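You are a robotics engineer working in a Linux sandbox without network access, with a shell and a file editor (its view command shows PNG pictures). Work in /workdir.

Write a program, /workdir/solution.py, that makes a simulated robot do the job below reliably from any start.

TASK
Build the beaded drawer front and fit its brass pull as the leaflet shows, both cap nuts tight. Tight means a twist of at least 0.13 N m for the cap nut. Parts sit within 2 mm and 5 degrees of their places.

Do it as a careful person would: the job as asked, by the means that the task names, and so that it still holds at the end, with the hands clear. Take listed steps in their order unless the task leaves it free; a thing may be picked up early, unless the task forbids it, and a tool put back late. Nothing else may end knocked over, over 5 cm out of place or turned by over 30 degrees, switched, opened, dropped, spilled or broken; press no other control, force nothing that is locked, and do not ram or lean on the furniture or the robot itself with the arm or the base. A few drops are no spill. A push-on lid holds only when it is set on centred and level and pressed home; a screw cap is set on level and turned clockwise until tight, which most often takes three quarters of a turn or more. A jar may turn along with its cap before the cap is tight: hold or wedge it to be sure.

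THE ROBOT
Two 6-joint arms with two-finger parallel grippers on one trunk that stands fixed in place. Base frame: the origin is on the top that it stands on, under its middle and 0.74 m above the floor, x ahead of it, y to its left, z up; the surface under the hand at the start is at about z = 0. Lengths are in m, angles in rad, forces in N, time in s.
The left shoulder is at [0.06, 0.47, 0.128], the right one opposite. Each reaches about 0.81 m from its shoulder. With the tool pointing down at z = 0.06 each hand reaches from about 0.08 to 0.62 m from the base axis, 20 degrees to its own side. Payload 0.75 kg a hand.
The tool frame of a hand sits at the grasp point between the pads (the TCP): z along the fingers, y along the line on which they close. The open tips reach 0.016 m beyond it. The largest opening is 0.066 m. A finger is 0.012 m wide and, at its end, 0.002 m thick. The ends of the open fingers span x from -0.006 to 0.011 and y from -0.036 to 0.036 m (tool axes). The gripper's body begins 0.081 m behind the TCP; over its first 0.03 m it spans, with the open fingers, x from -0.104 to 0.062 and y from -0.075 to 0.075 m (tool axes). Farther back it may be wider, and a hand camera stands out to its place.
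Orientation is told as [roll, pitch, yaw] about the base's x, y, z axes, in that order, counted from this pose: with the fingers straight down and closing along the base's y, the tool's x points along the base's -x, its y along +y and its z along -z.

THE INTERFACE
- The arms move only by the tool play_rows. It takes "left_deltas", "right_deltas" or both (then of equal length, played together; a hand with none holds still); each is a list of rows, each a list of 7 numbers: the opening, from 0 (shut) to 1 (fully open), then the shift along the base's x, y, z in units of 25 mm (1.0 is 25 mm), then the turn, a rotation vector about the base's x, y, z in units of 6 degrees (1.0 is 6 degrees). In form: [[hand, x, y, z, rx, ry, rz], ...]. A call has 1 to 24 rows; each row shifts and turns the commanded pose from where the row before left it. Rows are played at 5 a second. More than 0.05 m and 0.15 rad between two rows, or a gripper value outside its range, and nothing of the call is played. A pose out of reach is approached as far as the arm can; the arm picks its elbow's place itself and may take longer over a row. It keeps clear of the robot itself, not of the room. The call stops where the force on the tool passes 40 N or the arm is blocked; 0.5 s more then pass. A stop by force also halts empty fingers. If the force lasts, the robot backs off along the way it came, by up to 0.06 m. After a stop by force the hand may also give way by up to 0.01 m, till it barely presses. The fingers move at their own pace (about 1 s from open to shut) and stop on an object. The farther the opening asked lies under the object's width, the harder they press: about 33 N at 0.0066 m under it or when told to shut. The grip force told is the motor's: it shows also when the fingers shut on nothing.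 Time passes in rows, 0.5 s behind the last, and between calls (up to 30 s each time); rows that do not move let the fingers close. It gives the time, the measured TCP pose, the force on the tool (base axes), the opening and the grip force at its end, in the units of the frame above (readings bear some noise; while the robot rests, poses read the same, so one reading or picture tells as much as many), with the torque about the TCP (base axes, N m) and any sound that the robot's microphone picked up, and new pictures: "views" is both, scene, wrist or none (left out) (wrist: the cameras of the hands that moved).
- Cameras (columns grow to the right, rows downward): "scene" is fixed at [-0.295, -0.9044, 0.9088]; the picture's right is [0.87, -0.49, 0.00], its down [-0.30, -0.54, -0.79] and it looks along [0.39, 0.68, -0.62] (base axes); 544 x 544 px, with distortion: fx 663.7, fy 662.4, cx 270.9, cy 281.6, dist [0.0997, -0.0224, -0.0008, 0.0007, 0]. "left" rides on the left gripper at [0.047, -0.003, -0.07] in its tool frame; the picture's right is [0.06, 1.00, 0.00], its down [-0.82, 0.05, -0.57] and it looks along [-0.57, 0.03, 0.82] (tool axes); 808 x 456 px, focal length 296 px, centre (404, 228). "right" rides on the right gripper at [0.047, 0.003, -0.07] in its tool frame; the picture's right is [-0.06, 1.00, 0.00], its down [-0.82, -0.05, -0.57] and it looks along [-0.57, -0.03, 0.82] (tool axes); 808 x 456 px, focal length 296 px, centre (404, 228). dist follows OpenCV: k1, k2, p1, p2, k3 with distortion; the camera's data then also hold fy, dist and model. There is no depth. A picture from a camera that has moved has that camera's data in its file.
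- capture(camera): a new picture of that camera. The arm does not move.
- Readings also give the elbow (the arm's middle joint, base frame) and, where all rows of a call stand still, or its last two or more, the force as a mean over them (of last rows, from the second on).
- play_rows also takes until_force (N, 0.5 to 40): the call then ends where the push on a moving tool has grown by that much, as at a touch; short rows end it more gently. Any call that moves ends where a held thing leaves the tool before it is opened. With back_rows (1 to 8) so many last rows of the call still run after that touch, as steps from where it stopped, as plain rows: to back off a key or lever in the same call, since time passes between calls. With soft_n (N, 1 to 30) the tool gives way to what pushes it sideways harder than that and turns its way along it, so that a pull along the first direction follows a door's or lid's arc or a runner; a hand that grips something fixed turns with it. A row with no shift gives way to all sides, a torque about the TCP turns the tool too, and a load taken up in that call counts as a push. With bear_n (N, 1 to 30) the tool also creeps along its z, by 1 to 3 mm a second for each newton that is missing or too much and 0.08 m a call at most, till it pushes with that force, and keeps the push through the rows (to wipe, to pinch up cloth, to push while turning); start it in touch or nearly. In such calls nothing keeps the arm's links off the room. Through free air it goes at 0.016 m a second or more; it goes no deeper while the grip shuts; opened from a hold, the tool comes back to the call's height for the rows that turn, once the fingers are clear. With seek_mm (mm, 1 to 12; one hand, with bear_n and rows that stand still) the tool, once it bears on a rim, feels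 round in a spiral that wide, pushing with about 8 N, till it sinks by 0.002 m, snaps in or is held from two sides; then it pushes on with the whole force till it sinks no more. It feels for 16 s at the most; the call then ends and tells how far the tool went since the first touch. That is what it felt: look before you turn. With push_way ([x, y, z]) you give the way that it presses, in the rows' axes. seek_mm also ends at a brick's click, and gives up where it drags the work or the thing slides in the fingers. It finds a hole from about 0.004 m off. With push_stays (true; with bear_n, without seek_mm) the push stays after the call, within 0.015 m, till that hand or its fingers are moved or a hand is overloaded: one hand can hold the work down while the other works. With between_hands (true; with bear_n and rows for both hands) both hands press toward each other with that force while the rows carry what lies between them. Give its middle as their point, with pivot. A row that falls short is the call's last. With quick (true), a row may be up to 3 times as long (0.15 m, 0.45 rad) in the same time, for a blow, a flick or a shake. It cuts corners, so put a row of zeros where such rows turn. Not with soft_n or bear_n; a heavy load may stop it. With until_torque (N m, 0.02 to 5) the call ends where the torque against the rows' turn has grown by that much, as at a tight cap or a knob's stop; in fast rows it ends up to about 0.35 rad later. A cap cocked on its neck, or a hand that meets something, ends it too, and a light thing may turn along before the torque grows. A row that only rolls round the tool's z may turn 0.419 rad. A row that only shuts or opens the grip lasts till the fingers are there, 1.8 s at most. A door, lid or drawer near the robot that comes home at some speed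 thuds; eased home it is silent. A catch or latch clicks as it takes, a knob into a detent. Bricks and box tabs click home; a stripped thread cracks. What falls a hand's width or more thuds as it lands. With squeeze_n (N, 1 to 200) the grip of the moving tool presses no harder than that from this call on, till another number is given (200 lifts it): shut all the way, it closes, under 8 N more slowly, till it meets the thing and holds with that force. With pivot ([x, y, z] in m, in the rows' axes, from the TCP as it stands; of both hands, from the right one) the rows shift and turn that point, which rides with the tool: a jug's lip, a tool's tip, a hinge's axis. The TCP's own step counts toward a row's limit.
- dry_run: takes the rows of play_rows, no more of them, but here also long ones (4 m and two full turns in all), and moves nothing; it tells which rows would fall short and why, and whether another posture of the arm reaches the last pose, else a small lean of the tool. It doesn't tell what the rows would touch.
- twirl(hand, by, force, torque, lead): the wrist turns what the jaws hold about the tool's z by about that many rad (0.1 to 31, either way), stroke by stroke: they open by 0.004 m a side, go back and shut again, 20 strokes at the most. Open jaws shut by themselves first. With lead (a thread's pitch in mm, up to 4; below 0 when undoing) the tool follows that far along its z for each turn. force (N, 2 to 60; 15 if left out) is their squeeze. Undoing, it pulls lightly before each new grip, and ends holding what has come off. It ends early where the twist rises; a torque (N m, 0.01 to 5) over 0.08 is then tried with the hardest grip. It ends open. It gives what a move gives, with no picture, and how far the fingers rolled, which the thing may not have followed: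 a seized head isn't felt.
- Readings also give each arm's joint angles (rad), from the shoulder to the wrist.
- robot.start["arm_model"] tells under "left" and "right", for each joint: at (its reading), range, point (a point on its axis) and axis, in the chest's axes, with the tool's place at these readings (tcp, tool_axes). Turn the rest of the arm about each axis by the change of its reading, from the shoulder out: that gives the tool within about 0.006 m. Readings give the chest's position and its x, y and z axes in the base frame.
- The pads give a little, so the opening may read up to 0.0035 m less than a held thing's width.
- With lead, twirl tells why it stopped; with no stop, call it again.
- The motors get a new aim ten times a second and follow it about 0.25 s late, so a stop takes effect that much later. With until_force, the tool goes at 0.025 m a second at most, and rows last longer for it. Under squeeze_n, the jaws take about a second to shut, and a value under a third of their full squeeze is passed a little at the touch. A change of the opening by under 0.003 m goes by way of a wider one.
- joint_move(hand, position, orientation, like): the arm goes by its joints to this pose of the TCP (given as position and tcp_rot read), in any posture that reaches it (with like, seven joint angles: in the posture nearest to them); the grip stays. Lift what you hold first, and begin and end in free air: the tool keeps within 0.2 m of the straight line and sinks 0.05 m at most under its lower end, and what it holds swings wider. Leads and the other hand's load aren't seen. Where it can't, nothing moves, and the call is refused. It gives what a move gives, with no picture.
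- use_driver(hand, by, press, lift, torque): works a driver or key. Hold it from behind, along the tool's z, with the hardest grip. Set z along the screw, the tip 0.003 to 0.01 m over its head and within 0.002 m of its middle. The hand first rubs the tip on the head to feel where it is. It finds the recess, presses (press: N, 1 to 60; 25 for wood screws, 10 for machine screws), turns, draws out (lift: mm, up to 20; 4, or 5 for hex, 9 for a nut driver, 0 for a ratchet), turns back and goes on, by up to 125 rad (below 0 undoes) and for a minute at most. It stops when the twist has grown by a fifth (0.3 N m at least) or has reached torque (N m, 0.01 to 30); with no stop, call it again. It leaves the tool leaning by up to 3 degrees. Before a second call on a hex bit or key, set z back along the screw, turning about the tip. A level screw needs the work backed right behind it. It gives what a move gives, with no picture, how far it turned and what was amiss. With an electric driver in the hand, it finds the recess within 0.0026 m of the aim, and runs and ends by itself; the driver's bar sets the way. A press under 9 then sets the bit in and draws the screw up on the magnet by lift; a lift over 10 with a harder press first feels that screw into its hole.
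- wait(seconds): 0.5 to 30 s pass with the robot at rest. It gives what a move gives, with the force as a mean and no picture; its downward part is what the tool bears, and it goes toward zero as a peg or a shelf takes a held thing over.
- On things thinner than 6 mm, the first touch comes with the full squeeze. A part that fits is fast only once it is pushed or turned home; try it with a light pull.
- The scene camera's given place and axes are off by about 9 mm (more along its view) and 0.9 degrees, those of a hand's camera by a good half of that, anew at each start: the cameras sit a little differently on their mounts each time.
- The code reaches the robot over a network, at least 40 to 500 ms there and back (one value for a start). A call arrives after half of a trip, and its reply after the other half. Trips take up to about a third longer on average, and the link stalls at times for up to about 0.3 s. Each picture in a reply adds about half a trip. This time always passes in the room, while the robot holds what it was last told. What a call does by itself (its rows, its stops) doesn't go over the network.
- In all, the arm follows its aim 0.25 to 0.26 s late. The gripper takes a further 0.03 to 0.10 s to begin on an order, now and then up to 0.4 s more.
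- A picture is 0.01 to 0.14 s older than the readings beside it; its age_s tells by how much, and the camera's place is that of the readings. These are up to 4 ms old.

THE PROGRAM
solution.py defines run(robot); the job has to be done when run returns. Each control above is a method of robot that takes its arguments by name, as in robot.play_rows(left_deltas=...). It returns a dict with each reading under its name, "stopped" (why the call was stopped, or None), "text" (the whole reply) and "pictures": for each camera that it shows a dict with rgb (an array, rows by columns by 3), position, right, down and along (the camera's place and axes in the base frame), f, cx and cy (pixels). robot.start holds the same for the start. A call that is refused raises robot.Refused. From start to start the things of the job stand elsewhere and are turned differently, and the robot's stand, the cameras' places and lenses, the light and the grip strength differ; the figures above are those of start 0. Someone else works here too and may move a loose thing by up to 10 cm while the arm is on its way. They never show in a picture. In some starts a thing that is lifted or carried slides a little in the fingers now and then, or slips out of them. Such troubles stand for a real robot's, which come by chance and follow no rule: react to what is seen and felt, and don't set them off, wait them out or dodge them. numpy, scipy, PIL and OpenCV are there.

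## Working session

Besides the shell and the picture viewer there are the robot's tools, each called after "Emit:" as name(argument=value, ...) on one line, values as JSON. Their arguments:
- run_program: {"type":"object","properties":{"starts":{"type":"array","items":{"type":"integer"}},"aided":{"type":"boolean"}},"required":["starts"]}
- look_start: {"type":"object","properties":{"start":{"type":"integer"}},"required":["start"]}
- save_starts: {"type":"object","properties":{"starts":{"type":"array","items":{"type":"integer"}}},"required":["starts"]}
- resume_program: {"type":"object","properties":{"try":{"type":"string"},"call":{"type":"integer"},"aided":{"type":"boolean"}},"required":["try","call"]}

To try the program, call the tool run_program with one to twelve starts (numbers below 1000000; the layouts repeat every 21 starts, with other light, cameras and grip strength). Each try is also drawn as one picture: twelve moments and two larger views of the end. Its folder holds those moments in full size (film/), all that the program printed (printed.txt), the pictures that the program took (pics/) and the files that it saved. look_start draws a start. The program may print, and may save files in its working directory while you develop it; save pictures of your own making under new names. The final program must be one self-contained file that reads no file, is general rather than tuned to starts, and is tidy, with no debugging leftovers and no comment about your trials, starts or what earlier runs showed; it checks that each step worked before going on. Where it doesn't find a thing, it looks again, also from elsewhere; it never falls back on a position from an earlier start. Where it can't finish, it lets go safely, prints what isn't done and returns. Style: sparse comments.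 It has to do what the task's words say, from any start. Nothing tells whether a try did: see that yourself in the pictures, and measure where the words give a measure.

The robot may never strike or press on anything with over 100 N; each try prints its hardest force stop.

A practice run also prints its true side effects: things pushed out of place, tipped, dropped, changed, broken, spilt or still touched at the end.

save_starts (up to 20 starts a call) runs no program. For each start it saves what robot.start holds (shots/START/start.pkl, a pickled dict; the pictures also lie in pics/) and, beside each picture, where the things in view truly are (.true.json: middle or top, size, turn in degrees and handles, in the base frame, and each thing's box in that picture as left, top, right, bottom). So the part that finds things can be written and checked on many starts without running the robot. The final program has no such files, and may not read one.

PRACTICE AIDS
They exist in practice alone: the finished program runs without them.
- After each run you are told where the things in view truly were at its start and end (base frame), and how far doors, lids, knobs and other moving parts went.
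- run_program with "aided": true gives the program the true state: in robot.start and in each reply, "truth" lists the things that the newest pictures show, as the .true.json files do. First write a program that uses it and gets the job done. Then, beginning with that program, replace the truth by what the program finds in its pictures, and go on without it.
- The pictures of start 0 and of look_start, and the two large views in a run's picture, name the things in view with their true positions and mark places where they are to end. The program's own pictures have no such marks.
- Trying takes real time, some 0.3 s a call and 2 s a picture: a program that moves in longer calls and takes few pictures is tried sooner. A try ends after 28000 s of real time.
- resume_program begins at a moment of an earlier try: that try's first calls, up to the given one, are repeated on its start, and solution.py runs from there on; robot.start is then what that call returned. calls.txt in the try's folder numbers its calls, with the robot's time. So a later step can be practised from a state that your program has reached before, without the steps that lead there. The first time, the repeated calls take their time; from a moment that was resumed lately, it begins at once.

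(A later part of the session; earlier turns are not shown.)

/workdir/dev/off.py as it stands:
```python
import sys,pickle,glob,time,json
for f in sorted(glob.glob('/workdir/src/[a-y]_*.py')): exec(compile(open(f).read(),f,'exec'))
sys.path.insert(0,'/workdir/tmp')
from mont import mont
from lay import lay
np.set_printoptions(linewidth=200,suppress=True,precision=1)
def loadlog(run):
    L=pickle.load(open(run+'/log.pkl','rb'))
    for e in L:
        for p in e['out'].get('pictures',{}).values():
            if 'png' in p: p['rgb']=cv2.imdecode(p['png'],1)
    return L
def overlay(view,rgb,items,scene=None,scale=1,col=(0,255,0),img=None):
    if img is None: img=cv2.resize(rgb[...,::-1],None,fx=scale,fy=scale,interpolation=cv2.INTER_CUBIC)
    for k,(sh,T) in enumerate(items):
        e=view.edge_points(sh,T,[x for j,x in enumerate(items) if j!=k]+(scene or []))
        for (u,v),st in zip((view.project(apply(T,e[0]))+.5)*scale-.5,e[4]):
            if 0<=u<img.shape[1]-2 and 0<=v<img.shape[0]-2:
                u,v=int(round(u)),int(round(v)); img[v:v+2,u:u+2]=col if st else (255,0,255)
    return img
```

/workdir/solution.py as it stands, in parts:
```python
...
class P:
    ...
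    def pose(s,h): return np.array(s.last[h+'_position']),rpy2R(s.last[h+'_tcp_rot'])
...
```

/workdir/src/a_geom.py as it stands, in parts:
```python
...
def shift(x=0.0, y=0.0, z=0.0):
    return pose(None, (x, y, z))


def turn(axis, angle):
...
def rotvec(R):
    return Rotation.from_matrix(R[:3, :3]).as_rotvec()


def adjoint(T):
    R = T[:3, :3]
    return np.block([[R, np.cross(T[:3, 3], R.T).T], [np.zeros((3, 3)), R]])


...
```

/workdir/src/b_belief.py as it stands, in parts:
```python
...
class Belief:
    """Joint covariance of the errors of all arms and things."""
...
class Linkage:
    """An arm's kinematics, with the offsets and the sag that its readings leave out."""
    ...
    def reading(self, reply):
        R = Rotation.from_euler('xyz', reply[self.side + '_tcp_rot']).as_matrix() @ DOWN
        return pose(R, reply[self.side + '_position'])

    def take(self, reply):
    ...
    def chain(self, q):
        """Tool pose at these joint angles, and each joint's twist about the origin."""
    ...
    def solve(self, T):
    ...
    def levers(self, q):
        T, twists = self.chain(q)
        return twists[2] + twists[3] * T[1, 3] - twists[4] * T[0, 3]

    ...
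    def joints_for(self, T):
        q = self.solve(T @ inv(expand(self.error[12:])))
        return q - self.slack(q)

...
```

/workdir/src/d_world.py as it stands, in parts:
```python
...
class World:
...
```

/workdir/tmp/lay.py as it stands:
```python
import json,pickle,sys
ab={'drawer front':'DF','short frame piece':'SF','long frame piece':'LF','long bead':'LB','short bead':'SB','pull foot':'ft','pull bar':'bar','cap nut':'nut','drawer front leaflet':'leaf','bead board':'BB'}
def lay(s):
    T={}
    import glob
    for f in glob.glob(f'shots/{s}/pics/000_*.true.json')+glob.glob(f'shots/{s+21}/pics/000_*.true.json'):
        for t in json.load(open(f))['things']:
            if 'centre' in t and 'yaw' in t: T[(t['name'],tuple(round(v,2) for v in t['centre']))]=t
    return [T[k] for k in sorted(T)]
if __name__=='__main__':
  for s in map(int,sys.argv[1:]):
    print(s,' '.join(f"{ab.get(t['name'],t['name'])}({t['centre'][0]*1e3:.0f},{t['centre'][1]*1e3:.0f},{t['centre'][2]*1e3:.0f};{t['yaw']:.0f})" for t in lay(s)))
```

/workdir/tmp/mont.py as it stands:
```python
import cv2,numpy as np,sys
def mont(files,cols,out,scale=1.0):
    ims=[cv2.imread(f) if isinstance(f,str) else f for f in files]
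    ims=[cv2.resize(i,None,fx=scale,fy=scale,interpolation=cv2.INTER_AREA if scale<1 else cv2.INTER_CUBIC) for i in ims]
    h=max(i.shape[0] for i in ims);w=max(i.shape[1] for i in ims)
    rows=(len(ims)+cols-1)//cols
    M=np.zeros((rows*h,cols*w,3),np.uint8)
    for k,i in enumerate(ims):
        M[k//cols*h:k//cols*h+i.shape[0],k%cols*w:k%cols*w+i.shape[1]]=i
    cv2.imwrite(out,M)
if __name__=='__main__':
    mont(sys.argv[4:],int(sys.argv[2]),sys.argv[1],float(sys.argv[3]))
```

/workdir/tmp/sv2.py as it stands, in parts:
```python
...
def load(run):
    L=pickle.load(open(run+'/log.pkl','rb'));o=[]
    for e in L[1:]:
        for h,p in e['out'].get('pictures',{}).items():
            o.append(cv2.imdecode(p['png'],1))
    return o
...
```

```bash
cd /workdir && cat > src/e_arm.py <<'E'

# ---------------------------------------------------------------- moving the arms

OPENING = 0.066


class Interrupted(Exception):
    """A move ended early."""


class Arm(Linkage):
    """Commands an arm joint by joint, ahead of each joint by its droop and friction."""

    DROOP = np.array([0, 0.032, 0.038, 0, 0.03, 0])

    def __init__(self, belief, side, robot):
        super().__init__(belief, side, robot.start)
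        self.robot, self.grip, self.aim = robot, 1.0, self.q
        self.lag = np.c_[np.zeros(6), [5, 10, 8, 1.5, 2.5, 5]] * MM
        self.lag_doubt = np.array([np.diag([3 * MM, 2 * MM]) ** 2] * 6)

    def lead(self, q, way):
        return q + self.DROOP * self.levers(q) + self.lag[:, 0] + way * self.lag[:, 1]

    def call(self, name, **arguments):
        self.reply = getattr(self.robot, name)(**arguments)
        self.take(self.reply)
        return self.reply

    def jump(self, T):
        """Goes by the joints through free air; afterwards the commanded pose is known exactly."""
        self.aim = self.lead(self.joints_for(T), 0)
        T = self.chain(self.aim)[0]
        angles = Rotation.from_matrix(T[:3, :3] @ DOWN).as_euler('xyz')
        self.call('joint_move', hand=self.side, position=T[:3, 3].tolist(), orientation=angles.tolist())

    def play(self, aims, picture=False, **options):
        poses = [self.chain(q)[0] for q in (self.aim, *aims)]
        rows = [[self.grip, *((B - A)[:3, 3] / 0.025), *(rotvec(B @ inv(A)) / np.radians(6))]
                for A, B in zip(poses, poses[1:])]
        for first in range(0, len(rows), 24):
            views = 'wrist' if picture and first + 24 >= len(rows) else 'none'
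            batch = {self.side + '_deltas': np.array(rows[first:first + 24]).tolist()}
            self.call('play_rows', views=views, **batch, **options)
            if self.reply['stopped']:
                self.aim = self.lead(self.q, 0)
                raise Interrupted(self.reply['stopped'])
        self.aim = aims[-1]

    def route(self, q0, q1, pace):
        """Joint angles along the straight line of the tool, eased at both ends."""
        a, b = self.chain(q0)[0][:3, 3], self.chain(q1)[0][:3, 3]
        turning = max(abs(q1 - q0)[[0, 5]].sum(), abs(q1 - q0).max())
        count = int(np.ceil(1.3 * max(norm(b - a) / pace, turning / 0.095, 0.1)))
        shares = np.arange(1, count + 1) / count
        shares -= 0.3 * np.sin(2 * np.pi * shares) / (2 * np.pi)
        return [self.solve(pose(self.chain(q0 + f * (q1 - q0))[0][:3, :3], a + f * (b - a))) for f in shares]

    def glide(self, *goals, pace=0.025, picture=False):
        path = [self.q]
        for goal in goals:
            path += self.route(path[-1], self.joints_for(goal), pace)
        aims = [self.lead(q, np.clip((q - before) / (0.5 * MM), -1, 1)) for before, q in zip(path, path[1:])]
        self.lag_doubt[:, 0, 0] += np.minimum(3 * MM, 0.02 * norm(path[-1] - path[0])) ** 2
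        self.play(aims + aims[-1:] * picture, picture)

    def nudge(self, change, rows=2, picture=False):
        """A small slow move of some joints, from which their lag is learnt."""
        before, way = self.q, np.sign(change)
        self.play([self.lead(before + change * (k + 1) / rows, way) for k in range(rows)], picture)
        behind = self.aim - self.lead(self.q, way)
        for j in np.flatnonzero(way):
            stuck = (self.q - before)[j] * way[j] < 0.5 * MM
            h, P = np.array([1, way[j]]), self.lag_doubt[j] + np.diag([0.4 * MM, 0.2 * MM]) ** 2
            gain = P @ h / (h @ P @ h + (0.8 * MM) ** 2)
            self.lag[j] += gain * np.clip(behind[j] + stuck * way[j] * 1.0 * MM, -6 * MM, 6 * MM)
            self.lag_doubt[j] = P - np.outer(gain, h @ P)

    def settle(self, goal, within, rounds=8):
        """Closes in on a pose; within: allowed errors along and about the base's axes, in mm and mrad."""
        scale = 1 / (np.array(within) * MM)
        for _ in range(rounds):
            T = self.pose
            miss = np.r_[goal[:3, 3] - T[:3, 3], rotvec(goal @ inv(T))] * scale
            if norm(miss) < 1:
                return True
            J = (adjoint(shift(*-T[:3, 3])) @ self.chain(self.q)[1]) * scale[:, None]
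            # every joint that is set going ends a little off, so move only those that pay
            choices = []
            for use in itertools.product((False, True), repeat=6):
                change = np.linalg.lstsq(J * use, miss, rcond=None)[0] * use
                choices.append((norm(miss - J @ change) ** 2 + norm(J * use * 0.8 * MM) ** 2, change))
            self.nudge(min(choices[1:], key=lambda c: c[0])[1])
        return False

    def set_grip(self, width, picture=False):
        self.grip = float(np.clip(width / OPENING, 0, 1))
        self.play([self.aim] * 2, picture)

E
cat > dev/tail.py <<'E'


import pickle as _pk, time as _tm
class Rec:
    def __init__(s,r):
        s._r=r; s.start=r.start; s.Refused=r.Refused; s._f=open('log.pk','wb'); s.n=0; s._put('start',{},r.start)
    def _put(s,name,kw,out):
        o=dict(out); o['pictures']={h:{**{k:v for k,v in p.items() if k!='rgb'},'png':cv2.imencode('.png',p['rgb'],[cv2.IMWRITE_PNG_COMPRESSION,1])[1]} for h,p in out.get('pictures',{}).items()}
        _pk.dump(dict(name=name,kw=kw,out=o,n=s.n),s._f); s._f.flush(); s.n+=1
    def __getattr__(s,name):
        def f(**kw):
            out=getattr(s._r,name)(**kw); s._put(name,kw,out); return out
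        return f
_lf=None
def note(*a):
    global _lf
    _lf=_lf or open('notes.txt','w')
    with np.printoptions(precision=1,suppress=True,linewidth=200): print(*a,file=_lf,flush=True)
E
cat > dev/p7.py <<'E'
def tooldown(x,y,z,az,tilt=0): return shift(x,y,z)@turn(2,az)@turn(1,-tilt)@pose(DOWN)
def run(robot):
    robot=Rec(robot); W=World(); arms=[Arm(W.belief,h,robot) for h in('left','right')]
    r=np.radians
    def radial(a,az,rad,z,tilt=0,roll=0):
        s=np.sign(a.shoulder[1]); az=r(az)*s
        return tooldown(a.shoulder[0]+rad*np.cos(az),a.shoulder[1]+rad*np.sin(az),z,az,r(tilt))@turn(2,s*r(roll))
    for a in arms: a.jump(radial(a,0,.22,.26))
    for a in arms:
        a.grip=0
        for v in [(-15,.2,.27),(-72,.2,.27),(-78,.34,.28),(-72,.47,.27,12),(-55,.5,.22,10,75),(-55,.5,.22,10,-75),(-48,.47,.27,12),(-45,.34,.28),(-20,.47,.27,12),(-10,.34,.28)]:
            a.glide(radial(a,*v),picture=True)
        rng=np.random.default_rng(1)
        for k in range(6):
            G=radial(a,-50+rng.normal()*8,.45+rng.uniform()*.1,.12,0,rng.normal()*40)
            a.glide(shift(z=.03)@G); a.glide(G,pace=.008)
            for m in range(3):
                n=robot.n; e0=(G-a.pose)[:3,3]*1e3
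                ok=a.settle(G,(.3,.3,1,10,10,3))
                note(a.side,k,'e0',e0,ok,robot.n-n,(G-a.pose)[:3,3]*1e3,rotvec(G@inv(a.pose))*1e3)
                G=shift(*rng.normal(size=3)*.001)@G
            T=a.pose;q=a.q; a.nudge(np.array([0,.012,0,0,0,0]),3); note('  shoulder',(a.q-q)*1e3,(a.pose-T)[:3,3]*1e3)
        note(a.lag.T*1e3)
        a.glide(radial(a,-45,.34,.28),radial(a,0,.22,.26))
E
cat > dev/mk.sh <<'E'
#!/bin/bash
cd /workdir; cat src/[a-z]_*.py dev/tail.py "$@" > solution.py; python -m py_compile solution.py && wc -l solution.py
E
chmod +x dev/mk.sh; dev/mk.sh dev/p7.py
```

```text
826 solution.py
```

Emit:
run_program(starts=[1,4,8,12,14,17,18,19,20,15])

```text
start 1: the program ran to its end; ended at 430 s after 344 calls; force stops 0; side effects: none; picture: runs/007_start1/film.png
truly, at the start (base frame, m): drawer front middle [0.347, -0.041, 0.031], turned -178.0 degrees; short frame piece middle [0.251, 0.258, 0.013], turned -88.0 degrees; long frame piece middle [0.391, 0.263, 0.013], turned -88.0 degrees; long bead middle [0.454, -0.374, 0.017], turned -93.0 degrees; short bead middle [0.378, -0.309, 0.017], turned -93.0 degrees; pull foot middle [0.253, -0.173, 0.01], turned -52.0 degrees; short frame piece middle [0.073, 0.225, 0.007], turned -117.0 degrees; long frame piece middle [0.461, 0.266, 0.013], turned -88.0 degrees; long bead middle [0.414, -0.371, 0.017], turned -93.0 degrees; short bead middle [0.37, -0.429, 0.017], turned -93.0 degrees; pull foot middle [0.448, -0.192, 0.01], turned -72.0 degrees; pull bar middle [0.316, -0.366, 0.017], turned -93.0 degrees; cap nut middle [0.26, -0.405, 0.013], turned -117.0 degrees; cap nut middle [0.243, -0.449, 0.013], turned -93.0 degrees; fingertip towel middle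 [0.454, 0.479, 0.019]; fingertip towel middle [0.28, 0.51, 0.023]
truly, at the end (base frame, m): drawer front middle [0.347, -0.041, 0.031], turned -178.0 degrees; short frame piece middle [0.251, 0.258, 0.013], turned -88.0 degrees; long frame piece middle [0.391, 0.263, 0.013], turned -88.0 degrees; long bead middle [0.454, -0.374, 0.017], turned -93.0 degrees; short bead middle [0.378, -0.309, 0.017], turned -93.0 degrees; pull foot middle [0.253, -0.173, 0.01], turned -52.0 degrees; short frame piece middle [0.073, 0.225, 0.007], turned -117.0 degrees; long frame piece middle [0.461, 0.266, 0.013], turned -88.0 degrees; long bead middle [0.414, -0.371, 0.017], turned -93.0 degrees; short bead middle [0.37, -0.429, 0.017], turned -93.0 degrees; pull foot middle [0.448, -0.192, 0.01], turned -72.0 degrees; pull bar middle [0.316, -0.366, 0.017], turned -93.0 degrees; cap nut middle [0.26, -0.405, 0.013], turned -117.0 degrees; cap nut middle [0.243, -0.449, 0.013], turned -93.0 degrees; fingertip towel middle [0.28, 0.51, 0.023]; blue pyjama top middle [0.324, -0.6, 0.029]

start 4: the program ran to its end; ended at 492 s after 322 calls; force stops 0; side effects: none; picture: runs/007_start4/film.png
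truly, at the start (base frame, m): drawer front middle [0.333, -0.009, 0.031], turned -90.0 degrees; short frame piece middle [0.253, 0.296, 0.013], turned -90.0 degrees; long frame piece middle [0.393, 0.295, 0.013], turned -90.0 degrees; long bead middle [0.445, -0.304, 0.017], turned -87.0 degrees; short bead middle [0.362, -0.249, 0.017], turned -87.0 degrees; pull foot middle [0.337, -0.408, 0.016], turned -7.0 degrees; short frame piece middle [0.124, 0.279, 0.007], turned 91.0 degrees; long frame piece middle [0.463, 0.295, 0.013], turned -90.0 degrees; long bead middle [0.405, -0.306, 0.017], turned -87.0 degrees; short bead middle [0.369, -0.369, 0.017], turned -87.0 degrees; pull foot middle [0.486, -0.075, 0.01], turned -89.0 degrees; pull bar middle [0.308, -0.312, 0.017], turned -87.0 degrees; cap nut middle [0.241, -0.344, 0.013], turned -87.0 degrees; cap nut middle [0.245, -0.416, 0.013], turned -176.0 degrees; drawer front leaflet middle [0.617, 0.039, 0.133], turned -88.0 degrees; bead board middle [0.338, -0.31, 0.007], turned -87.0 degrees
truly, at the end (base frame, m): drawer front middle [0.333, -0.009, 0.031], turned -90.0 degrees; short frame piece middle [0.253, 0.296, 0.013], turned -90.0 degrees; long frame piece middle [0.393, 0.295, 0.013], turned -90.0 degrees; long bead middle [0.445, -0.304, 0.017], turned -87.0 degrees; short bead middle [0.362, -0.249, 0.017], turned -87.0 degrees; pull foot middle [0.337, -0.408, 0.016], turned -7.0 degrees; short frame piece middle [0.124, 0.279, 0.007], turned 91.0 degrees; long frame piece middle [0.463, 0.295, 0.013], turned -90.0 degrees; long bead middle [0.405, -0.306, 0.017], turned -87.0 degrees; short bead middle [0.369, -0.369, 0.017], turned -87.0 degrees; pull foot middle [0.486, -0.075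, 0.01], turned -89.0 degrees; pull bar middle [0.308, -0.312, 0.017], turned -87.0 degrees; cap nut middle [0.241, -0.344, 0.013], turned -87.0 degrees; cap nut middle [0.245, -0.416, 0.013], turned -176.0 degrees; blue pyjama top middle [0.324, -0.55, 0.029]; fingertip towel middle [0.28, 0.56, 0.023]

start 8: the program ran to its end; ended at 407 s after 321 calls; force stops 0; side effects: none; picture: runs/007_start8/film.png
truly, at the start (base frame, m): drawer front middle [0.356, 0.052, 0.031], turned -91.0 degrees; short frame piece middle [0.255, 0.345, 0.013], turned -90.0 degrees; long frame piece middle [0.059, 0.215, 0.007], turned 38.0 degrees; long bead middle [0.459, -0.264, 0.017], turned -90.0 degrees; short bead middle [0.378, -0.204, 0.017], turned -90.0 degrees; pull foot middle [0.195, 0.182, 0.01], turned 149.0 degrees; short frame piece middle [0.363, 0.358, 0.013], turned 89.0 degrees; long frame piece middle [0.465, 0.345, 0.013], turned -90.0 degrees; long bead middle [0.419, -0.264, 0.017], turned -90.0 degrees; short bead middle [0.379, -0.324, 0.017], turned -90.0 degrees; pull foot middle [0.489, -0.112, 0.01], turned 124.0 degrees; pull bar middle [0.321, -0.265, 0.017], turned -90.0 degrees; cap nut middle [0.253, -0.293, 0.013], turned -90.0 degrees; cap nut middle [0.253, -0.353, 0.013], turned -90.0 degrees; bead board middle [0.351, -0.265, 0.007], turned -90.0 degrees; blue pyjama top middle [0.324, -0.5, 0.029]
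truly, at the end (base frame, m): drawer front middle [0.356, 0.052, 0.031], turned -91.0 degrees; short frame piece middle [0.255, 0.345, 0.013], turned -90.0 degrees; long frame piece middle [0.059, 0.215, 0.007], turned 38.0 degrees; long bead middle [0.459, -0.264, 0.017], turned -90.0 degrees; short bead middle [0.378, -0.204, 0.017], turned -90.0 degrees; pull foot middle [0.195, 0.182, 0.01], turned 149.0 degrees; short frame piece middle [0.363, 0.358, 0.013], turned 89.0 degrees; long frame piece middle [0.465, 0.345, 0.013], turned -90.0 degrees; long bead middle [0.419, -0.264, 0.017], turned -90.0 degrees; short bead middle [0.379, -0.324, 0.017], turned -90.0 degrees; pull foot middle [0.489, -0.112, 0.01], turned 124.0 degrees; pull bar middle [0.321, -0.265, 0.017], turned -90.0 degrees; cap nut middle [0.253, -0.293, 0.013], turned -90.0 degrees; cap nut middle [0.253, -0.353, 0.013], turned -90.0 degrees; blue pyjama top middle [0.324, -0.5, 0.029]; fingertip towel middle [0.28, 0.61, 0.023]

start 12: the program ran to its end; ended at 428 s after 326 calls; force stops 0; side effects: none; picture: runs/007_start12/film.png
truly, at the start (base frame, m): drawer front middle [0.346, 0.093, 0.031], turned -91.0 degrees; short frame piece middle [0.285, 0.383, 0.013], turned 102.0 degrees; long frame piece middle [0.395, 0.395, 0.013], turned -90.0 degrees; long bead middle [0.468, -0.205, 0.017], turned -90.0 degrees; short bead middle [0.388, -0.145, 0.017], turned -90.0 degrees; pull foot middle [0.218, 0.041, 0.01], turned 156.0 degrees; short frame piece middle [0.575, 0.407, 0.007], turned -120.0 degrees; long frame piece middle [0.465, 0.395, 0.013], turned -90.0 degrees; long bead middle [0.428, -0.205, 0.017], turned -90.0 degrees; short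 bead middle [0.388, -0.265, 0.017], turned -90.0 degrees; pull foot middle [0.112, -0.081, 0.01], turned -108.0 degrees; pull bar middle [0.33, -0.205, 0.017], turned -90.0 degrees; cap nut middle [0.262, -0.233, 0.013], turned -90.0 degrees; cap nut middle [0.246, -0.29, 0.013], turned 165.0 degrees; bead board middle [0.36, -0.205, 0.007], turned -90.0 degrees; drawer front leaflet middle [0.657, 0.065, 0.133], turned -93.0 degrees
truly, at the end (base frame, m): drawer front middle [0.346, 0.093, 0.031], turned -91.0 degrees; short frame piece middle [0.285, 0.383, 0.013], turned 102.0 degrees; long frame piece middle [0.395, 0.395, 0.013], turned -90.0 degrees; long bead middle [0.468, -0.205, 0.017], turned -90.0 degrees; short bead middle [0.388, -0.145, 0.017], turned -90.0 degrees; pull foot middle [0.218, 0.041, 0.01], turned 156.0 degrees; short frame piece middle [0.575, 0.407, 0.007], turned -120.0 degrees; long frame piece middle [0.465, 0.395, 0.013], turned -90.0 degrees; long bead middle [0.428, -0.205, 0.017], turned -90.0 degrees; short bead middle [0.388, -0.265, 0.017], turned -90.0 degrees; pull foot middle [0.112, -0.081, 0.01], turned -108.0 degrees; pull bar middle [0.33, -0.205, 0.017], turned -90.0 degrees; cap nut middle [0.262, -0.233, 0.013], turned -90.0 degrees; cap nut middle [0.246, -0.29, 0.013], turned 165.0 degrees; blue pyjama top middle [0.324, -0.45, 0.029]; frame board middle [0.36, 0.395, 0.005], turned -90.0 degrees

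start 14: the program ran to its end; ended at 489 s after 314 calls; force stops 0; side effects: none; picture: runs/007_start14/film.png
truly, at the start (base frame, m): drawer front middle [0.294, 0.091, 0.031], turned -87.0 degrees; short frame piece middle [0.117, 0.183, 0.007], turned 120.0 degrees; long frame piece middle [0.346, 0.409, 0.013], turned -90.0 degrees; long bead middle [0.418, -0.205, 0.017], turned -90.0 degrees; short bead middle [0.338, -0.145, 0.017], turned -90.0 degrees; pull foot middle [0.151, -0.176, 0.01], turned 149.0 degrees; short frame piece middle [0.214, 0.416, 0.013], turned 82.0 degrees; long frame piece middle [0.416, 0.409, 0.013], turned -90.0 degrees; long bead middle [0.378, -0.205, 0.017], turned -90.0 degrees; short bead middle [0.338, -0.265, 0.017], turned -90.0 degrees; pull foot middle [0.537, -0.198, 0.01], turned 30.0 degrees; pull bar middle [0.28, -0.205, 0.017], turned -90.0 degrees; cap nut middle [0.212, -0.233, 0.013], turned -90.0 degrees; cap nut middle [0.212, -0.293, 0.013], turned -90.0 degrees; bead board middle [0.31, -0.205, 0.007], turned -90.0 degrees; drawer front leaflet middle [0.569, 0.144, 0.133], turned -89.0 degrees
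truly, at the end (base frame, m): drawer front middle [0.294, 0.091, 0.031], turned -87.0 degrees; short frame piece middle [0.117, 0.183, 0.007], turned 120.0 degrees; long frame piece middle [0.346, 0.409, 0.013], turned -90.0 degrees; long bead middle [0.418, -0.205, 0.017], turned -90.0 degrees; short bead middle [0.338, -0.145, 0.017], turned -90.0 degrees; pull foot middle [0.151, -0.176, 0.01], turned 149.0 degrees; short frame piece middle [0.214, 0.416, 0.013], turned 82.0 degrees; long frame piece middle [0.416, 0.409, 0.013], turned -90.0 degrees; long bead middle [0.378, -0.205, 0.017], turned -90.0 degrees; short bead middle [0.338, -0.265, 0.017], turned -90.0 degrees; pull foot middle [0.537, -0.198, 0.01], turned 30.0 degrees; pull bar middle [0.28, -0.205, 0.017], turned -90.0 degrees; cap nut middle [0.212, -0.233, 0.013], turned -90.0 degrees; cap nut middle [0.212, -0.293, 0.013], turned -90.0 degrees; blue pyjama top middle [0.274, -0.45, 0.029]; frame board middle [0.311, 0.409, 0.005], turned -90.0 degrees

start 17: the program ran to its end; ended at 479 s after 326 calls; force stops 0; side effects: none; picture: runs/007_start17/film.png
truly, at the start (base frame, m): drawer front middle [0.28, 0.095, 0.031], turned -90.0 degrees; short frame piece middle [0.05, 0.25, 0.007], turned 146.0 degrees; long frame piece middle [0.349, 0.398, 0.013], turned -90.0 degrees; long bead middle [0.418, -0.205, 0.017], turned -90.0 degrees; short bead middle [0.338, -0.145, 0.017], turned -90.0 degrees; pull foot middle [0.079, -0.176, 0.01], turned 120.0 degrees; short frame piece middle [0.279, 0.398, 0.013], turned -90.0 degrees; long frame piece middle [0.419, 0.398, 0.013], turned -90.0 degrees; long bead middle [0.378, -0.205, 0.017], turned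 -90.0 degrees; short bead middle [0.338, -0.265, 0.017], turned -90.0 degrees; pull foot middle [0.519, -0.203, 0.01], turned -110.0 degrees; pull bar middle [0.28, -0.205, 0.017], turned -90.0 degrees; cap nut middle [0.212, -0.233, 0.013], turned -90.0 degrees; cap nut middle [0.212, -0.293, 0.013], turned -90.0 degrees; bead board middle [0.31, -0.205, 0.007], turned -90.0 degrees; drawer front leaflet middle [0.586, 0.05, 0.133], turned -88.0 degrees
truly, at the end (base frame, m): drawer front middle [0.28, 0.095, 0.031], turned -90.0 degrees; short frame piece middle [0.05, 0.25, 0.007], turned 146.0 degrees; long frame piece middle [0.349, 0.398, 0.013], turned -90.0 degrees; long bead middle [0.418, -0.205, 0.017], turned -90.0 degrees; short bead middle [0.338, -0.145, 0.017], turned -90.0 degrees; pull foot middle [0.079, -0.176, 0.01], turned 120.0 degrees; short frame piece middle [0.279, 0.398, 0.013], turned -90.0 degrees; long frame piece middle [0.419, 0.398, 0.013], turned -90.0 degrees; long bead middle [0.378, -0.205, 0.017], turned -90.0 degrees; short bead middle [0.338, -0.265, 0.017], turned -90.0 degrees; pull foot middle [0.519, -0.203, 0.01], turned -110.0 degrees; pull bar middle [0.28, -0.205, 0.017], turned -90.0 degrees; cap nut middle [0.212, -0.233, 0.013], turned -90.0 degrees; cap nut middle [0.212, -0.293, 0.013], turned -90.0 degrees; blue pyjama top middle [0.274, -0.45, 0.029]; frame board middle [0.314, 0.398, 0.005], turned -90.0 degrees

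start 18: the program ran to its end; ended at 404 s after 321 calls; force stops 0; side effects: none; picture: runs/007_start18/film.png
truly, at the start (base frame, m): drawer front middle [0.338, 0.166, 0.031], turned 21.0 degrees; short frame piece middle [0.255, 0.445, 0.013], turned -90.0 degrees; long frame piece middle [0.395, 0.445, 0.013], turned -90.0 degrees; long bead middle [0.468, -0.155, 0.017], turned -90.0 degrees; short bead middle [0.375, -0.076, 0.017], turned -67.0 degrees; pull foot middle [0.364, -0.006, 0.01], turned 48.0 degrees; short frame piece middle [0.325, 0.445, 0.013], turned -90.0 degrees; long frame piece middle [0.465, 0.445, 0.013], turned -90.0 degrees; long bead middle [0.428, -0.155, 0.017], turned -90.0 degrees; short bead middle [0.388, -0.215, 0.017], turned -90.0 degrees; pull foot middle [0.54, -0.091, 0.01], turned -95.0 degrees; pull bar middle [0.33, -0.155, 0.017], turned -90.0 degrees; cap nut middle [0.251, -0.182, 0.013], turned 92.0 degrees; cap nut middle [0.262, -0.243, 0.013], turned -90.0 degrees; bead board middle [0.36, -0.155, 0.007], turned -90.0 degrees; blue pyjama top middle [0.324, -0.4, 0.029]
truly, at the end (base frame, m): drawer front middle [0.338, 0.166, 0.031], turned 21.0 degrees; short frame piece middle [0.255, 0.445, 0.013], turned -90.0 degrees; long frame piece middle [0.395, 0.445, 0.013], turned -90.0 degrees; long bead middle [0.468, -0.155, 0.017], turned -90.0 degrees; short bead middle [0.375, -0.076, 0.017], turned -67.0 degrees; pull foot middle [0.364, -0.006, 0.01], turned 48.0 degrees; short frame piece middle [0.325, 0.445, 0.013], turned -90.0 degrees; long frame piece middle [0.465, 0.445, 0.013], turned -90.0 degrees; long bead middle [0.428, -0.155, 0.017], turned -90.0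 degrees; short bead middle [0.388, -0.215, 0.017], turned -90.0 degrees; pull foot middle [0.54, -0.091, 0.01], turned -95.0 degrees; pull bar middle [0.33, -0.155, 0.017], turned -90.0 degrees; cap nut middle [0.251, -0.182, 0.013], turned 92.0 degrees; cap nut middle [0.262, -0.243, 0.013], turned -90.0 degrees; blue pyjama top middle [0.324, -0.4, 0.029]; frame board middle [0.36, 0.445, 0.005], turned -90.0 degrees

start 19: the program ran to its end; ended at 415 s after 330 calls; force stops 0; side effects: none; picture: runs/007_start19/film.png
truly, at the start (base frame, m): drawer front middle [0.33, -0.055, 0.031], turned -90.0 degrees; short frame piece middle [0.142, 0.303, 0.007], turned 109.0 degrees; long frame piece middle [0.395, 0.245, 0.013], turned -90.0 degrees; long bead middle [0.468, -0.355, 0.017], turned -90.0 degrees; short bead middle [0.388, -0.295, 0.017], turned -90.0 degrees; pull foot middle [0.182, -0.183, 0.01], turned 105.0 degrees; short frame piece middle [0.325, 0.245, 0.013], turned -90.0 degrees; long frame piece middle [0.465, 0.245, 0.013], turned -90.0 degrees; long bead middle [0.428, -0.355, 0.017], turned -90.0 degrees; short bead middle [0.388, -0.415, 0.017], turned -90.0 degrees; pull foot middle [0.18, -0.357, 0.01], turned -59.0 degrees; pull bar middle [0.33, -0.355, 0.017], turned -90.0 degrees; cap nut middle [0.262, -0.383, 0.013], turned -90.0 degrees; cap nut middle [0.262, -0.443, 0.013], turned -90.0 degrees; fingertip towel middle [0.454, 0.479, 0.019]; fingertip towel middle [0.28, 0.51, 0.023]
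truly, at the end (base frame, m): drawer front middle [0.33, -0.055, 0.031], turned -90.0 degrees; short frame piece middle [0.142, 0.303, 0.007], turned 109.0 degrees; long frame piece middle [0.395, 0.245, 0.013], turned -90.0 degrees; long bead middle [0.468, -0.355, 0.017], turned -90.0 degrees; short bead middle [0.388, -0.295, 0.017], turned -90.0 degrees; pull foot middle [0.182, -0.183, 0.01], turned 105.0 degrees; short frame piece middle [0.325, 0.245, 0.013], turned -90.0 degrees; long frame piece middle [0.465, 0.245, 0.013], turned -90.0 degrees; long bead middle [0.428, -0.355, 0.017], turned -90.0 degrees; short bead middle [0.388, -0.415, 0.017], turned -90.0 degrees; pull foot middle [0.18, -0.357, 0.01], turned -59.0 degrees; pull bar middle [0.33, -0.355, 0.017], turned -90.0 degrees; cap nut middle [0.262, -0.383, 0.013], turned -90.0 degrees; cap nut middle [0.262, -0.443, 0.013], turned -90.0 degrees; fingertip towel middle [0.28, 0.51, 0.023]; blue pyjama top middle [0.324, -0.6, 0.029]

start 20: the program ran to its end; ended at 466 s after 303 calls; force stops 0; side effects: none; picture: runs/007_start20/film.png
truly, at the start (base frame, m): drawer front middle [0.335, -0.025, 0.031], turned -13.0 degrees; short frame piece middle [0.255, 0.245, 0.013], turned -90.0 degrees; long frame piece middle [0.395, 0.245, 0.013], turned -90.0 degrees; long bead middle [0.468, -0.355, 0.017], turned -90.0 degrees; short bead middle [0.388, -0.295, 0.017], turned -90.0 degrees; pull foot middle [0.622, -0.333, 0.01], turned 152.0 degrees; short frame piece middle [0.146, 0.26, 0.007], turned 85.0 degrees; long frame piece middle [0.465, 0.245, 0.013], turned -90.0 degrees; long bead middle [0.428, -0.355, 0.017], turned -90.0 degrees; short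 bead middle [0.388, -0.415, 0.017], turned -90.0 degrees; pull foot middle [0.181, -0.367, 0.01], turned 174.0 degrees; pull bar middle [0.33, -0.355, 0.017], turned -90.0 degrees; cap nut middle [0.262, -0.383, 0.013], turned -90.0 degrees; cap nut middle [0.262, -0.443, 0.013], turned -90.0 degrees; bead board middle [0.36, -0.355, 0.007], turned -90.0 degrees; frame board middle [0.36, 0.245, 0.005], turned -90.0 degrees
truly, at the end (base frame, m): drawer front middle [0.335, -0.025, 0.031], turned -13.0 degrees; short frame piece middle [0.255, 0.245, 0.013], turned -90.0 degrees; long frame piece middle [0.395, 0.245, 0.013], turned -90.0 degrees; long bead middle [0.468, -0.355, 0.017], turned -90.0 degrees; short bead middle [0.388, -0.295, 0.017], turned -90.0 degrees; pull foot middle [0.622, -0.333, 0.01], turned 152.0 degrees; short frame piece middle [0.146, 0.26, 0.007], turned 85.0 degrees; long frame piece middle [0.465, 0.245, 0.013], turned -90.0 degrees; long bead middle [0.428, -0.355, 0.017], turned -90.0 degrees; short bead middle [0.388, -0.415, 0.017], turned -90.0 degrees; pull foot middle [0.181, -0.367, 0.01], turned 174.0 degrees; pull bar middle [0.33, -0.355, 0.017], turned -90.0 degrees; cap nut middle [0.262, -0.383, 0.013], turned -90.0 degrees; cap nut middle [0.262, -0.443, 0.013], turned -90.0 degrees; fingertip towel middle [0.28, 0.51, 0.023]; blue pyjama top middle [0.324, -0.6, 0.029]

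start 15: the program ran to its end; ended at 421 s after 337 calls; force stops 0; side effects: none; picture: runs/007_start15/film.png
truly, at the start (base frame, m): drawer front middle [0.291, 0.133, 0.031], turned -162.0 degrees; short frame piece middle [0.237, 0.446, 0.013], turned -87.0 degrees; long frame piece middle [0.377, 0.454, 0.013], turned -87.0 degrees; long bead middle [0.466, -0.169, 0.017], turned -93.0 degrees; short bead middle [0.389, -0.106, 0.017], turned -93.0 degrees; pull foot middle [0.106, -0.091, 0.01], turned -121.0 degrees; short frame piece middle [0.307, 0.45, 0.013], turned -87.0 degrees; long frame piece middle [0.446, 0.458, 0.013], turned -87.0 degrees; long bead middle [0.426, -0.168, 0.017], turned -93.0 degrees; short bead middle [0.384, -0.226, 0.017], turned -93.0 degrees; pull foot middle [0.139, -0.161, 0.01], turned 178.0 degrees; pull bar middle [0.328, -0.163, 0.017], turned -93.0 degrees; cap nut middle [0.259, -0.188, 0.013], turned -93.0 degrees; cap nut middle [0.257, -0.248, 0.013], turned -93.0 degrees; bead board middle [0.358, -0.165, 0.007], turned -93.0 degrees; drawer front leaflet middle [0.644, 0.211, 0.133], turned -96.0 degrees
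truly, at the end (base frame, m): drawer front middle [0.291, 0.133, 0.031], turned -162.0 degrees; short frame piece middle [0.237, 0.446, 0.013], turned -87.0 degrees; long frame piece middle [0.377, 0.454, 0.013], turned -87.0 degrees; long bead middle [0.466, -0.169, 0.017], turned -93.0 degrees; short bead middle [0.389, -0.106, 0.017], turned -93.0 degrees; pull foot middle [0.106, -0.091, 0.01], turned -121.0 degrees; short frame piece middle [0.307, 0.45, 0.013], turned -87.0 degrees; long frame piece middle [0.446, 0.458, 0.013], turned -87.0 degrees; long bead middle [0.426, -0.168, 0.017], turned -93.0 degrees; short bead middle [0.384, -0.226, 0.017], turned -93.0 degrees; pull foot middle [0.139, -0.161, 0.01], turned 178.0 degrees; pull bar middle [0.328, -0.163, 0.017], turned -93.0 degrees; cap nut middle [0.259, -0.188, 0.013], turned -93.0 degrees; cap nut middle [0.257, -0.248, 0.013], turned -93.0 degrees; blue pyjama top middle [0.324, -0.4, 0.029]; frame board middle [0.342, 0.452, 0.005], turned -87.0 degrees
```

```bash
cd /workdir; head -26 runs/007_start1/notes.txt; cat runs/007*/notes.txt | grep -E "True|False" | sed -E 's/.*(True|False) ([0-9]+).*/\1 \2/' | sort | uniq -c | tr '\n' ';'; cat >> dev/off.py <<'E'
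def loadpk(run,pics=True):
    f=open(run+'/log.pk','rb');L=[]
    while True:
        try: e=pickle.load(f)
        except Exception: return L
        if pics:
            for p in e['out'].get('pictures',{}).values(): p['rgb']=cv2.imdecode(p.pop('png'),1)
        L.append(e)
E
cat > tmp/t2.py <<'E'
exec(open('/workdir/dev/off.py').read())
L=loadpk(sys.argv[1],False);B=Belief();a=Linkage(B,'left',L[0]['out'])
e=L[1];T=pose(Rotation.from_euler('xyz',e['kw']['orientation']).as_matrix()@DOWN,e['kw']['position']);q0=a.q;c0=q0
for e in L[3:int(sys.argv[3])]:
    if 'left_deltas' not in e['kw']: continue
    for r in np.array(e['kw']['left_deltas']):
        T=pose(Rotation.from_rotvec(r[4:]*np.radians(6)).as_matrix()@T[:3,:3],T[:3,3]+r[1:4]*.025)
    c=a.solve(T);q=a.solve(a.reading(e['out']))
    if e['n']>int(sys.argv[2]): print(e['n'],e['out']['t'],len(e['kw']['left_deltas']),'dcmd',((c-c0)*1e3).round(),'dq',(q-q0)*1e3,'lag',(c-q-Arm.DROOP*a.levers(q))*1e3)
    q0=q;c0=c
E
python tmp/t2.py runs/007_start1 14 50
```

```text
left 0 e0 [-1.4  0.7  4.4] False 8 [0.4 0.2 0.1] [ 0.7 -5.3  0.9]
left 0 e0 [-0.9  1.1  0.5] False 8 [-0.   0.5  0. ] [ 6.1 -4.6 -2.1]
left 0 e0 [-0.6  1.   0.4] False 8 [-0.7  0.8 -1.2] [ 6.8 -1.9 -1.1]
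  shoulder [-1.1 10.4  1.4 -0.2  0.5 -1.1] [-0.8 -0.1 -6.1]
left 1 e0 [1.  0.3 0.3] True 7 [ 0.2 -0.1  0.3] [-0.4  2.8  0.1]
left 1 e0 [ 0.8 -0.   0. ] False 8 [0.7 1.  0.1] [6.2 1.6 0.1]
left 1 e0 [-0.1  0.7  0.1] False 8 [ 0.3 -0.4  1.1] [-0.   0.   0.1]
  shoulder [ 0.5 10.1  1.5 -1.1  0.7  0.6] [-0.3  0.5 -5.8]
left 2 e0 [ 0.3 -1.8  0.9] False 8 [-0.3  0.6 -1.3] [ 2.1 -4.5  3.8]
left 2 e0 [-0.7  0.8 -1.1] False 8 [-0.3  0.4  0.1] [ 1.2 -7.2 -0.2]
left 2 e0 [ 1.8 -0.7 -0.3] False 8 [-0.2  0.3 -1.1] [ 3.6  1.7 -2.2]
  shoulder [-0.2 14.1 -0.5  1.2  1.7 -0.3] [ 0.   0.4 -7.2]
left 3 e0 [ 0.2 -1.7  1.3] True 4 [ 0.1 -0.1  0.3] [ 3.2 -1.6 -0.3]
left 3 e0 [ 0.2 -1.3 -0.4] False 8 [0.4 0.9 0.1] [ 5.4 -9.6 -2.3]
left 3 e0 [ 0.4 -0.1  0. ] False 8 [ 0.4 -0.3  0.1] [ 4.9 -8.7 -0.3]
  shoulder [ 0.1 12.8 -0.7  1.2 -2.3 -0. ] [ 0.5 -0.2 -6.2]
left 4 e0 [ 0.7 -0.4  0.6] False 8 [ 0.2 -0.6 -1.3] [ 2.8 -0.6  0.2]
left 4 e0 [-0.6  0.1 -1.8] False 8 [-1.5  1.  -0. ] [7.6 4.7 3.2]
left 4 e0 [-0.6 -0.   0.9] False 8 [-0.7  0.4 -0.5] [ 3.4  2.1 -1.8]
  shoulder [ 0.4 12.7  0.4 -1.5 -1.5  0.5] [ 0.  -0.1 -6.7]
left 5 e0 [-0.3 -0.5  1.3] False 8 [ 0.1 -0.2 -0.5] [-2.9 -4.6  0.6]
left 5 e0 [-1.  0. -1.] True 7 [-0.1  0.1 -0.4] [ 4.4 -3.8  0.6]
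left 5 e0 [ 0.2  0.9 -2. ] False 8 [-0.8 -0.1  0.9] [3.7 3.4 0.6]
  shoulder [-1.1  9.9 -1.9 -0.3  3.4 -1. ] [-0.7 -0.1 -4.5]
[[  0.  -11.5  16.5  -0.8  -7.2   1.2]
 [  5.   13.2   9.3   1.9   2.9   3.4]]
    281 False 8;      1 True 0;      9 True 1;      9 True 2;      7 True 3;      9 True 4;     12 True 5;     12 True 6;     20 True 7;15 45.6 5 dcmd [   3.  -36.  146.    0. -119.   -5.] dq [   0.2  -11.7  135.6   -0.5 -121.7    2.3] lag [ -3.6 -26.2  22.8   1.7  -8.7  -2.6]
16 46.6 2 dcmd [ 4.  3. -6. -6.  9. -3.] dq [-0.3 -2.8  5.8 -1.8 -1.6 -4.4] lag [  0.3 -19.9  10.5  -2.6   1.5  -1.6]
17 47.6 2 dcmd [-0. -7.  4.  2. -2. 13.] dq [ 0.   3.9 -9.6 -1.8 19.6  3.8] lag [ -0.  -30.7  24.3   0.7 -19.7   7.5]
18 48.5 2 dcmd [ 0. -6.  9.  1. -7. -5.] dq [  0.1  -8.5   6.7  -0.8 -14.5  -0.8] lag [ -0.1 -28.5  26.3   2.8 -12.4   3.7]
19 49.5 2 dcmd [ 0.  3. -8.  3.  7. -1.] dq [-0.3  0.5 -1.2  3.1  5.1  0.8] lag [  0.3 -25.9  19.5   2.5 -11.    2.1]
20 50.5 2 dcmd [ -0.  -8.  12.  -2. -12.  -5.] dq [ 0.3 -1.  -1.  -1.2 -3.   0.3] lag [ -0.3 -32.7  32.7   1.3 -20.4  -2.8]
21 51.5 2 dcmd [ 0. -3.  3. -1. -3. -1.] dq [  0.  -12.5  18.4  -0.3 -20.2  -3.9] lag [ -0.  -22.7  17.    0.5  -3.5   0.1]
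22 52.4 2 dcmd [ 0. 22. -7. -0.  4. 11.] dq [ 0.2 -1.1 -1.  -0.9 11.6  4.1] lag [ -0.2   0.3  11.2   1.1 -10.9   6.7]
23 53.4 2 dcmd [ 0.  4. -1. -1. -4. -9.] dq [-0.7  8.  -7.8  0.5  1.8 -0.7] lag [  0.7  -3.3  18.   -0.3 -17.2  -1.7]
24 54.4 2 dcmd [ -1. -34.  20.   0.  -6.  -1.] dq [ 0.1 -7.9  7.8  0.3 -7.1  0.2] lag [ -0.1 -28.9  30.6  -0.1 -15.9  -2.7]
25 55.4 2 dcmd [ 0.  0. -1.  0.  4. -1.] dq [ 0.1 -2.   3.6 -0.  -1.6  0.1] lag [ -0.1 -26.8  25.6   0.2 -10.7  -3.6]
26 56.3 2 dcmd [ 0. 12.  3. -0. -2. -1.] dq [ 0.3  0.7  4.3 -1.3 -1.7 -2.7] lag [ -0.3 -15.1  24.5   1.4 -10.6  -1.6]
27 57.3 2 dcmd [  0.   1. -11.  -1.   3.  10.] dq [ 0.2  0.3 -0.8  1.4  2.3  1.3] lag [ -0.2 -14.7  14.8  -1.2 -10.3   7.5]
28 58.3 2 dcmd [ 0.  0. -1. -4.  1.  1.] dq [-1.   0.  -7.7 -1.   7.9  3. ] lag [  1.  -14.4  21.6  -3.9 -17.2   5.3]
29 59.2 2 dcmd [ -1.  17.  -8.   8.   3. -11.] dq [ 0.6  0.6 -2.4  4.5 -9.6 -3.3] lag [-0.6  1.7 16.4 -0.4 -4.5 -2.5]
30 60.2 2 dcmd [  1. -31.  21.  -8. -10.  10.] dq [ 0.  -2.2  5.6 -2.2 -4.   4. ] lag [ -0.  -27.1  31.6  -6.5 -10.1   3.3]
31 61.2 2 dcmd [ 0. -2.  7. -1. -4. -9.] dq [ 0.3 -0.4  7.6 -4.9  2.1 -4.8] lag [ -0.3 -29.2  30.6  -3.  -16.2  -1.3]
32 62.2 2 dcmd [ 0. -3.  4.  6.  2.  9.] dq [ -0.2  -7.7  15.    0.5 -13.5   4.9] lag [  0.2 -24.8  19.3   2.2  -0.5   2.3]
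33 63.1 2 dcmd [-0. -3. -4.  1. -8. -8.] dq [-0.2  0.7 -3.5  0.5  4.8 -0.2] lag [  0.2 -28.7  18.9   2.9 -13.1  -5.4]
34 64.1 2 dcmd [-0. 15. -4.  2.  3. -2.] dq [-0.  -3.3  4.   1.6 -7.3 -7. ] lag [  0.  -10.8  11.4   2.8  -2.3  -0.5]
35 65.1 2 dcmd [-0. 12.  4. -3. -1.  8.] dq [-0.3  1.7 -3.   0.7  4.3  2.7] lag [ 0.3 -0.7 18.4 -1.1 -7.8  5.1]
36 66.1 2 dcmd [-0.  1. -3.  1.  4.  1.] dq [ 0.1 -0.4  1.1 -0.  -0.7  0.1] lag [-0.1  1.  14.3 -0.4 -3.   5.5]
37 67.0 2 dcmd [ 0.  1.  1. -0.  2.  1.] dq [-0.1  0.2  3.   0.2 -2.2 -0.1] lag [ 0.1  1.5 12.4 -0.7  0.7  6.6]
38 68.0 2 dcmd [ -0. -30.   3.   0.  -0.   1.] dq [ 0.8 -2.8 -2.9 -2.  10.3  5.7] lag [ -0.8 -25.3  18.2   1.6 -10.    1.8]
39 69.0 2 dcmd [  1.  32. -16.  -2.   1.  -8.] dq [ -0.3   8.9 -13.8   0.    4.8  -5.3] lag [  0.3  -1.8  15.8  -0.5 -13.8  -1.4]
40 70.2 3 dcmd [-0. 14.  3.  0.  5.  3.] dq [-1.1 10.4  1.4 -0.2  0.5 -1.1] lag [ 1.1  1.5 16.9 -0.3 -9.5  2.5]
41 72.8 10 dcmd [-158. -108.   25.    9.   44. -571.] dq [-152.2  -77.9   31.5    7.4   43.4 -560. ] lag [ -4.1 -29.4  10.3   1.2  -9.   -8.2]
42 74.3 5 dcmd [   6.   15.  119.   -4. -106.   -0.] dq [   0.    -5.2  104.5   -3.8 -103.8   -6. ] lag [  2.2  -9.6  24.7   0.9 -11.5  -2.2]
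43 75.3 2 dcmd [-2. -3. -6.  7. -1. -1.] dq [-0.2 -0.5  1.2  8.6 -7.2  0.4] lag [  0.2 -12.4  17.2  -1.   -5.3  -3.5]
44 76.3 2 dcmd [ -0.  -0.   1. -10.   9.  -3.] dq [ 1.   0.1 -0.1 -8.6  6.6 -6.6] lag [ -1.  -13.   18.4  -1.9  -3.3   0.2]
45 77.2 2 dcmd [ 1.  0. -9.  5. -1. 10.] dq [-0.6  0.2 -1.3  0.2  6.5  5.4] lag [  0.6 -13.1  10.5   3.3 -11.    4.9]
46 78.2 2 dcmd [-1.  0.  7.  4. -2. -3.] dq [ 0.3 -0.8  1.3 -0.2 -5.9  0.3] lag [ -0.3 -12.1  16.7   7.1  -6.9   1.2]
47 79.2 2 dcmd [ 0. -1.  1.  2. -2.  0.] dq [-0.3  0.8 -1.4  8.  -4.  -0.6] lag [  0.3 -13.6  19.4   0.9  -4.7   2.1]
48 80.2 2 dcmd [-0.  1. -1. -7.  5. -1.] dq [ 0.2  0.5 -0.2 -3.9  7.9  0.4] lag [ -0.2 -13.4  18.2  -2.1  -7.4   1.1]
49 81.2 2 dcmd [ 0.  1. -0.  3. -3.  0.] dq [-0.7 -2.1  3.7  1.  -7.6 -0.7] lag [  0.7 -10.8  14.3  -0.4  -3.2   2.2]
```

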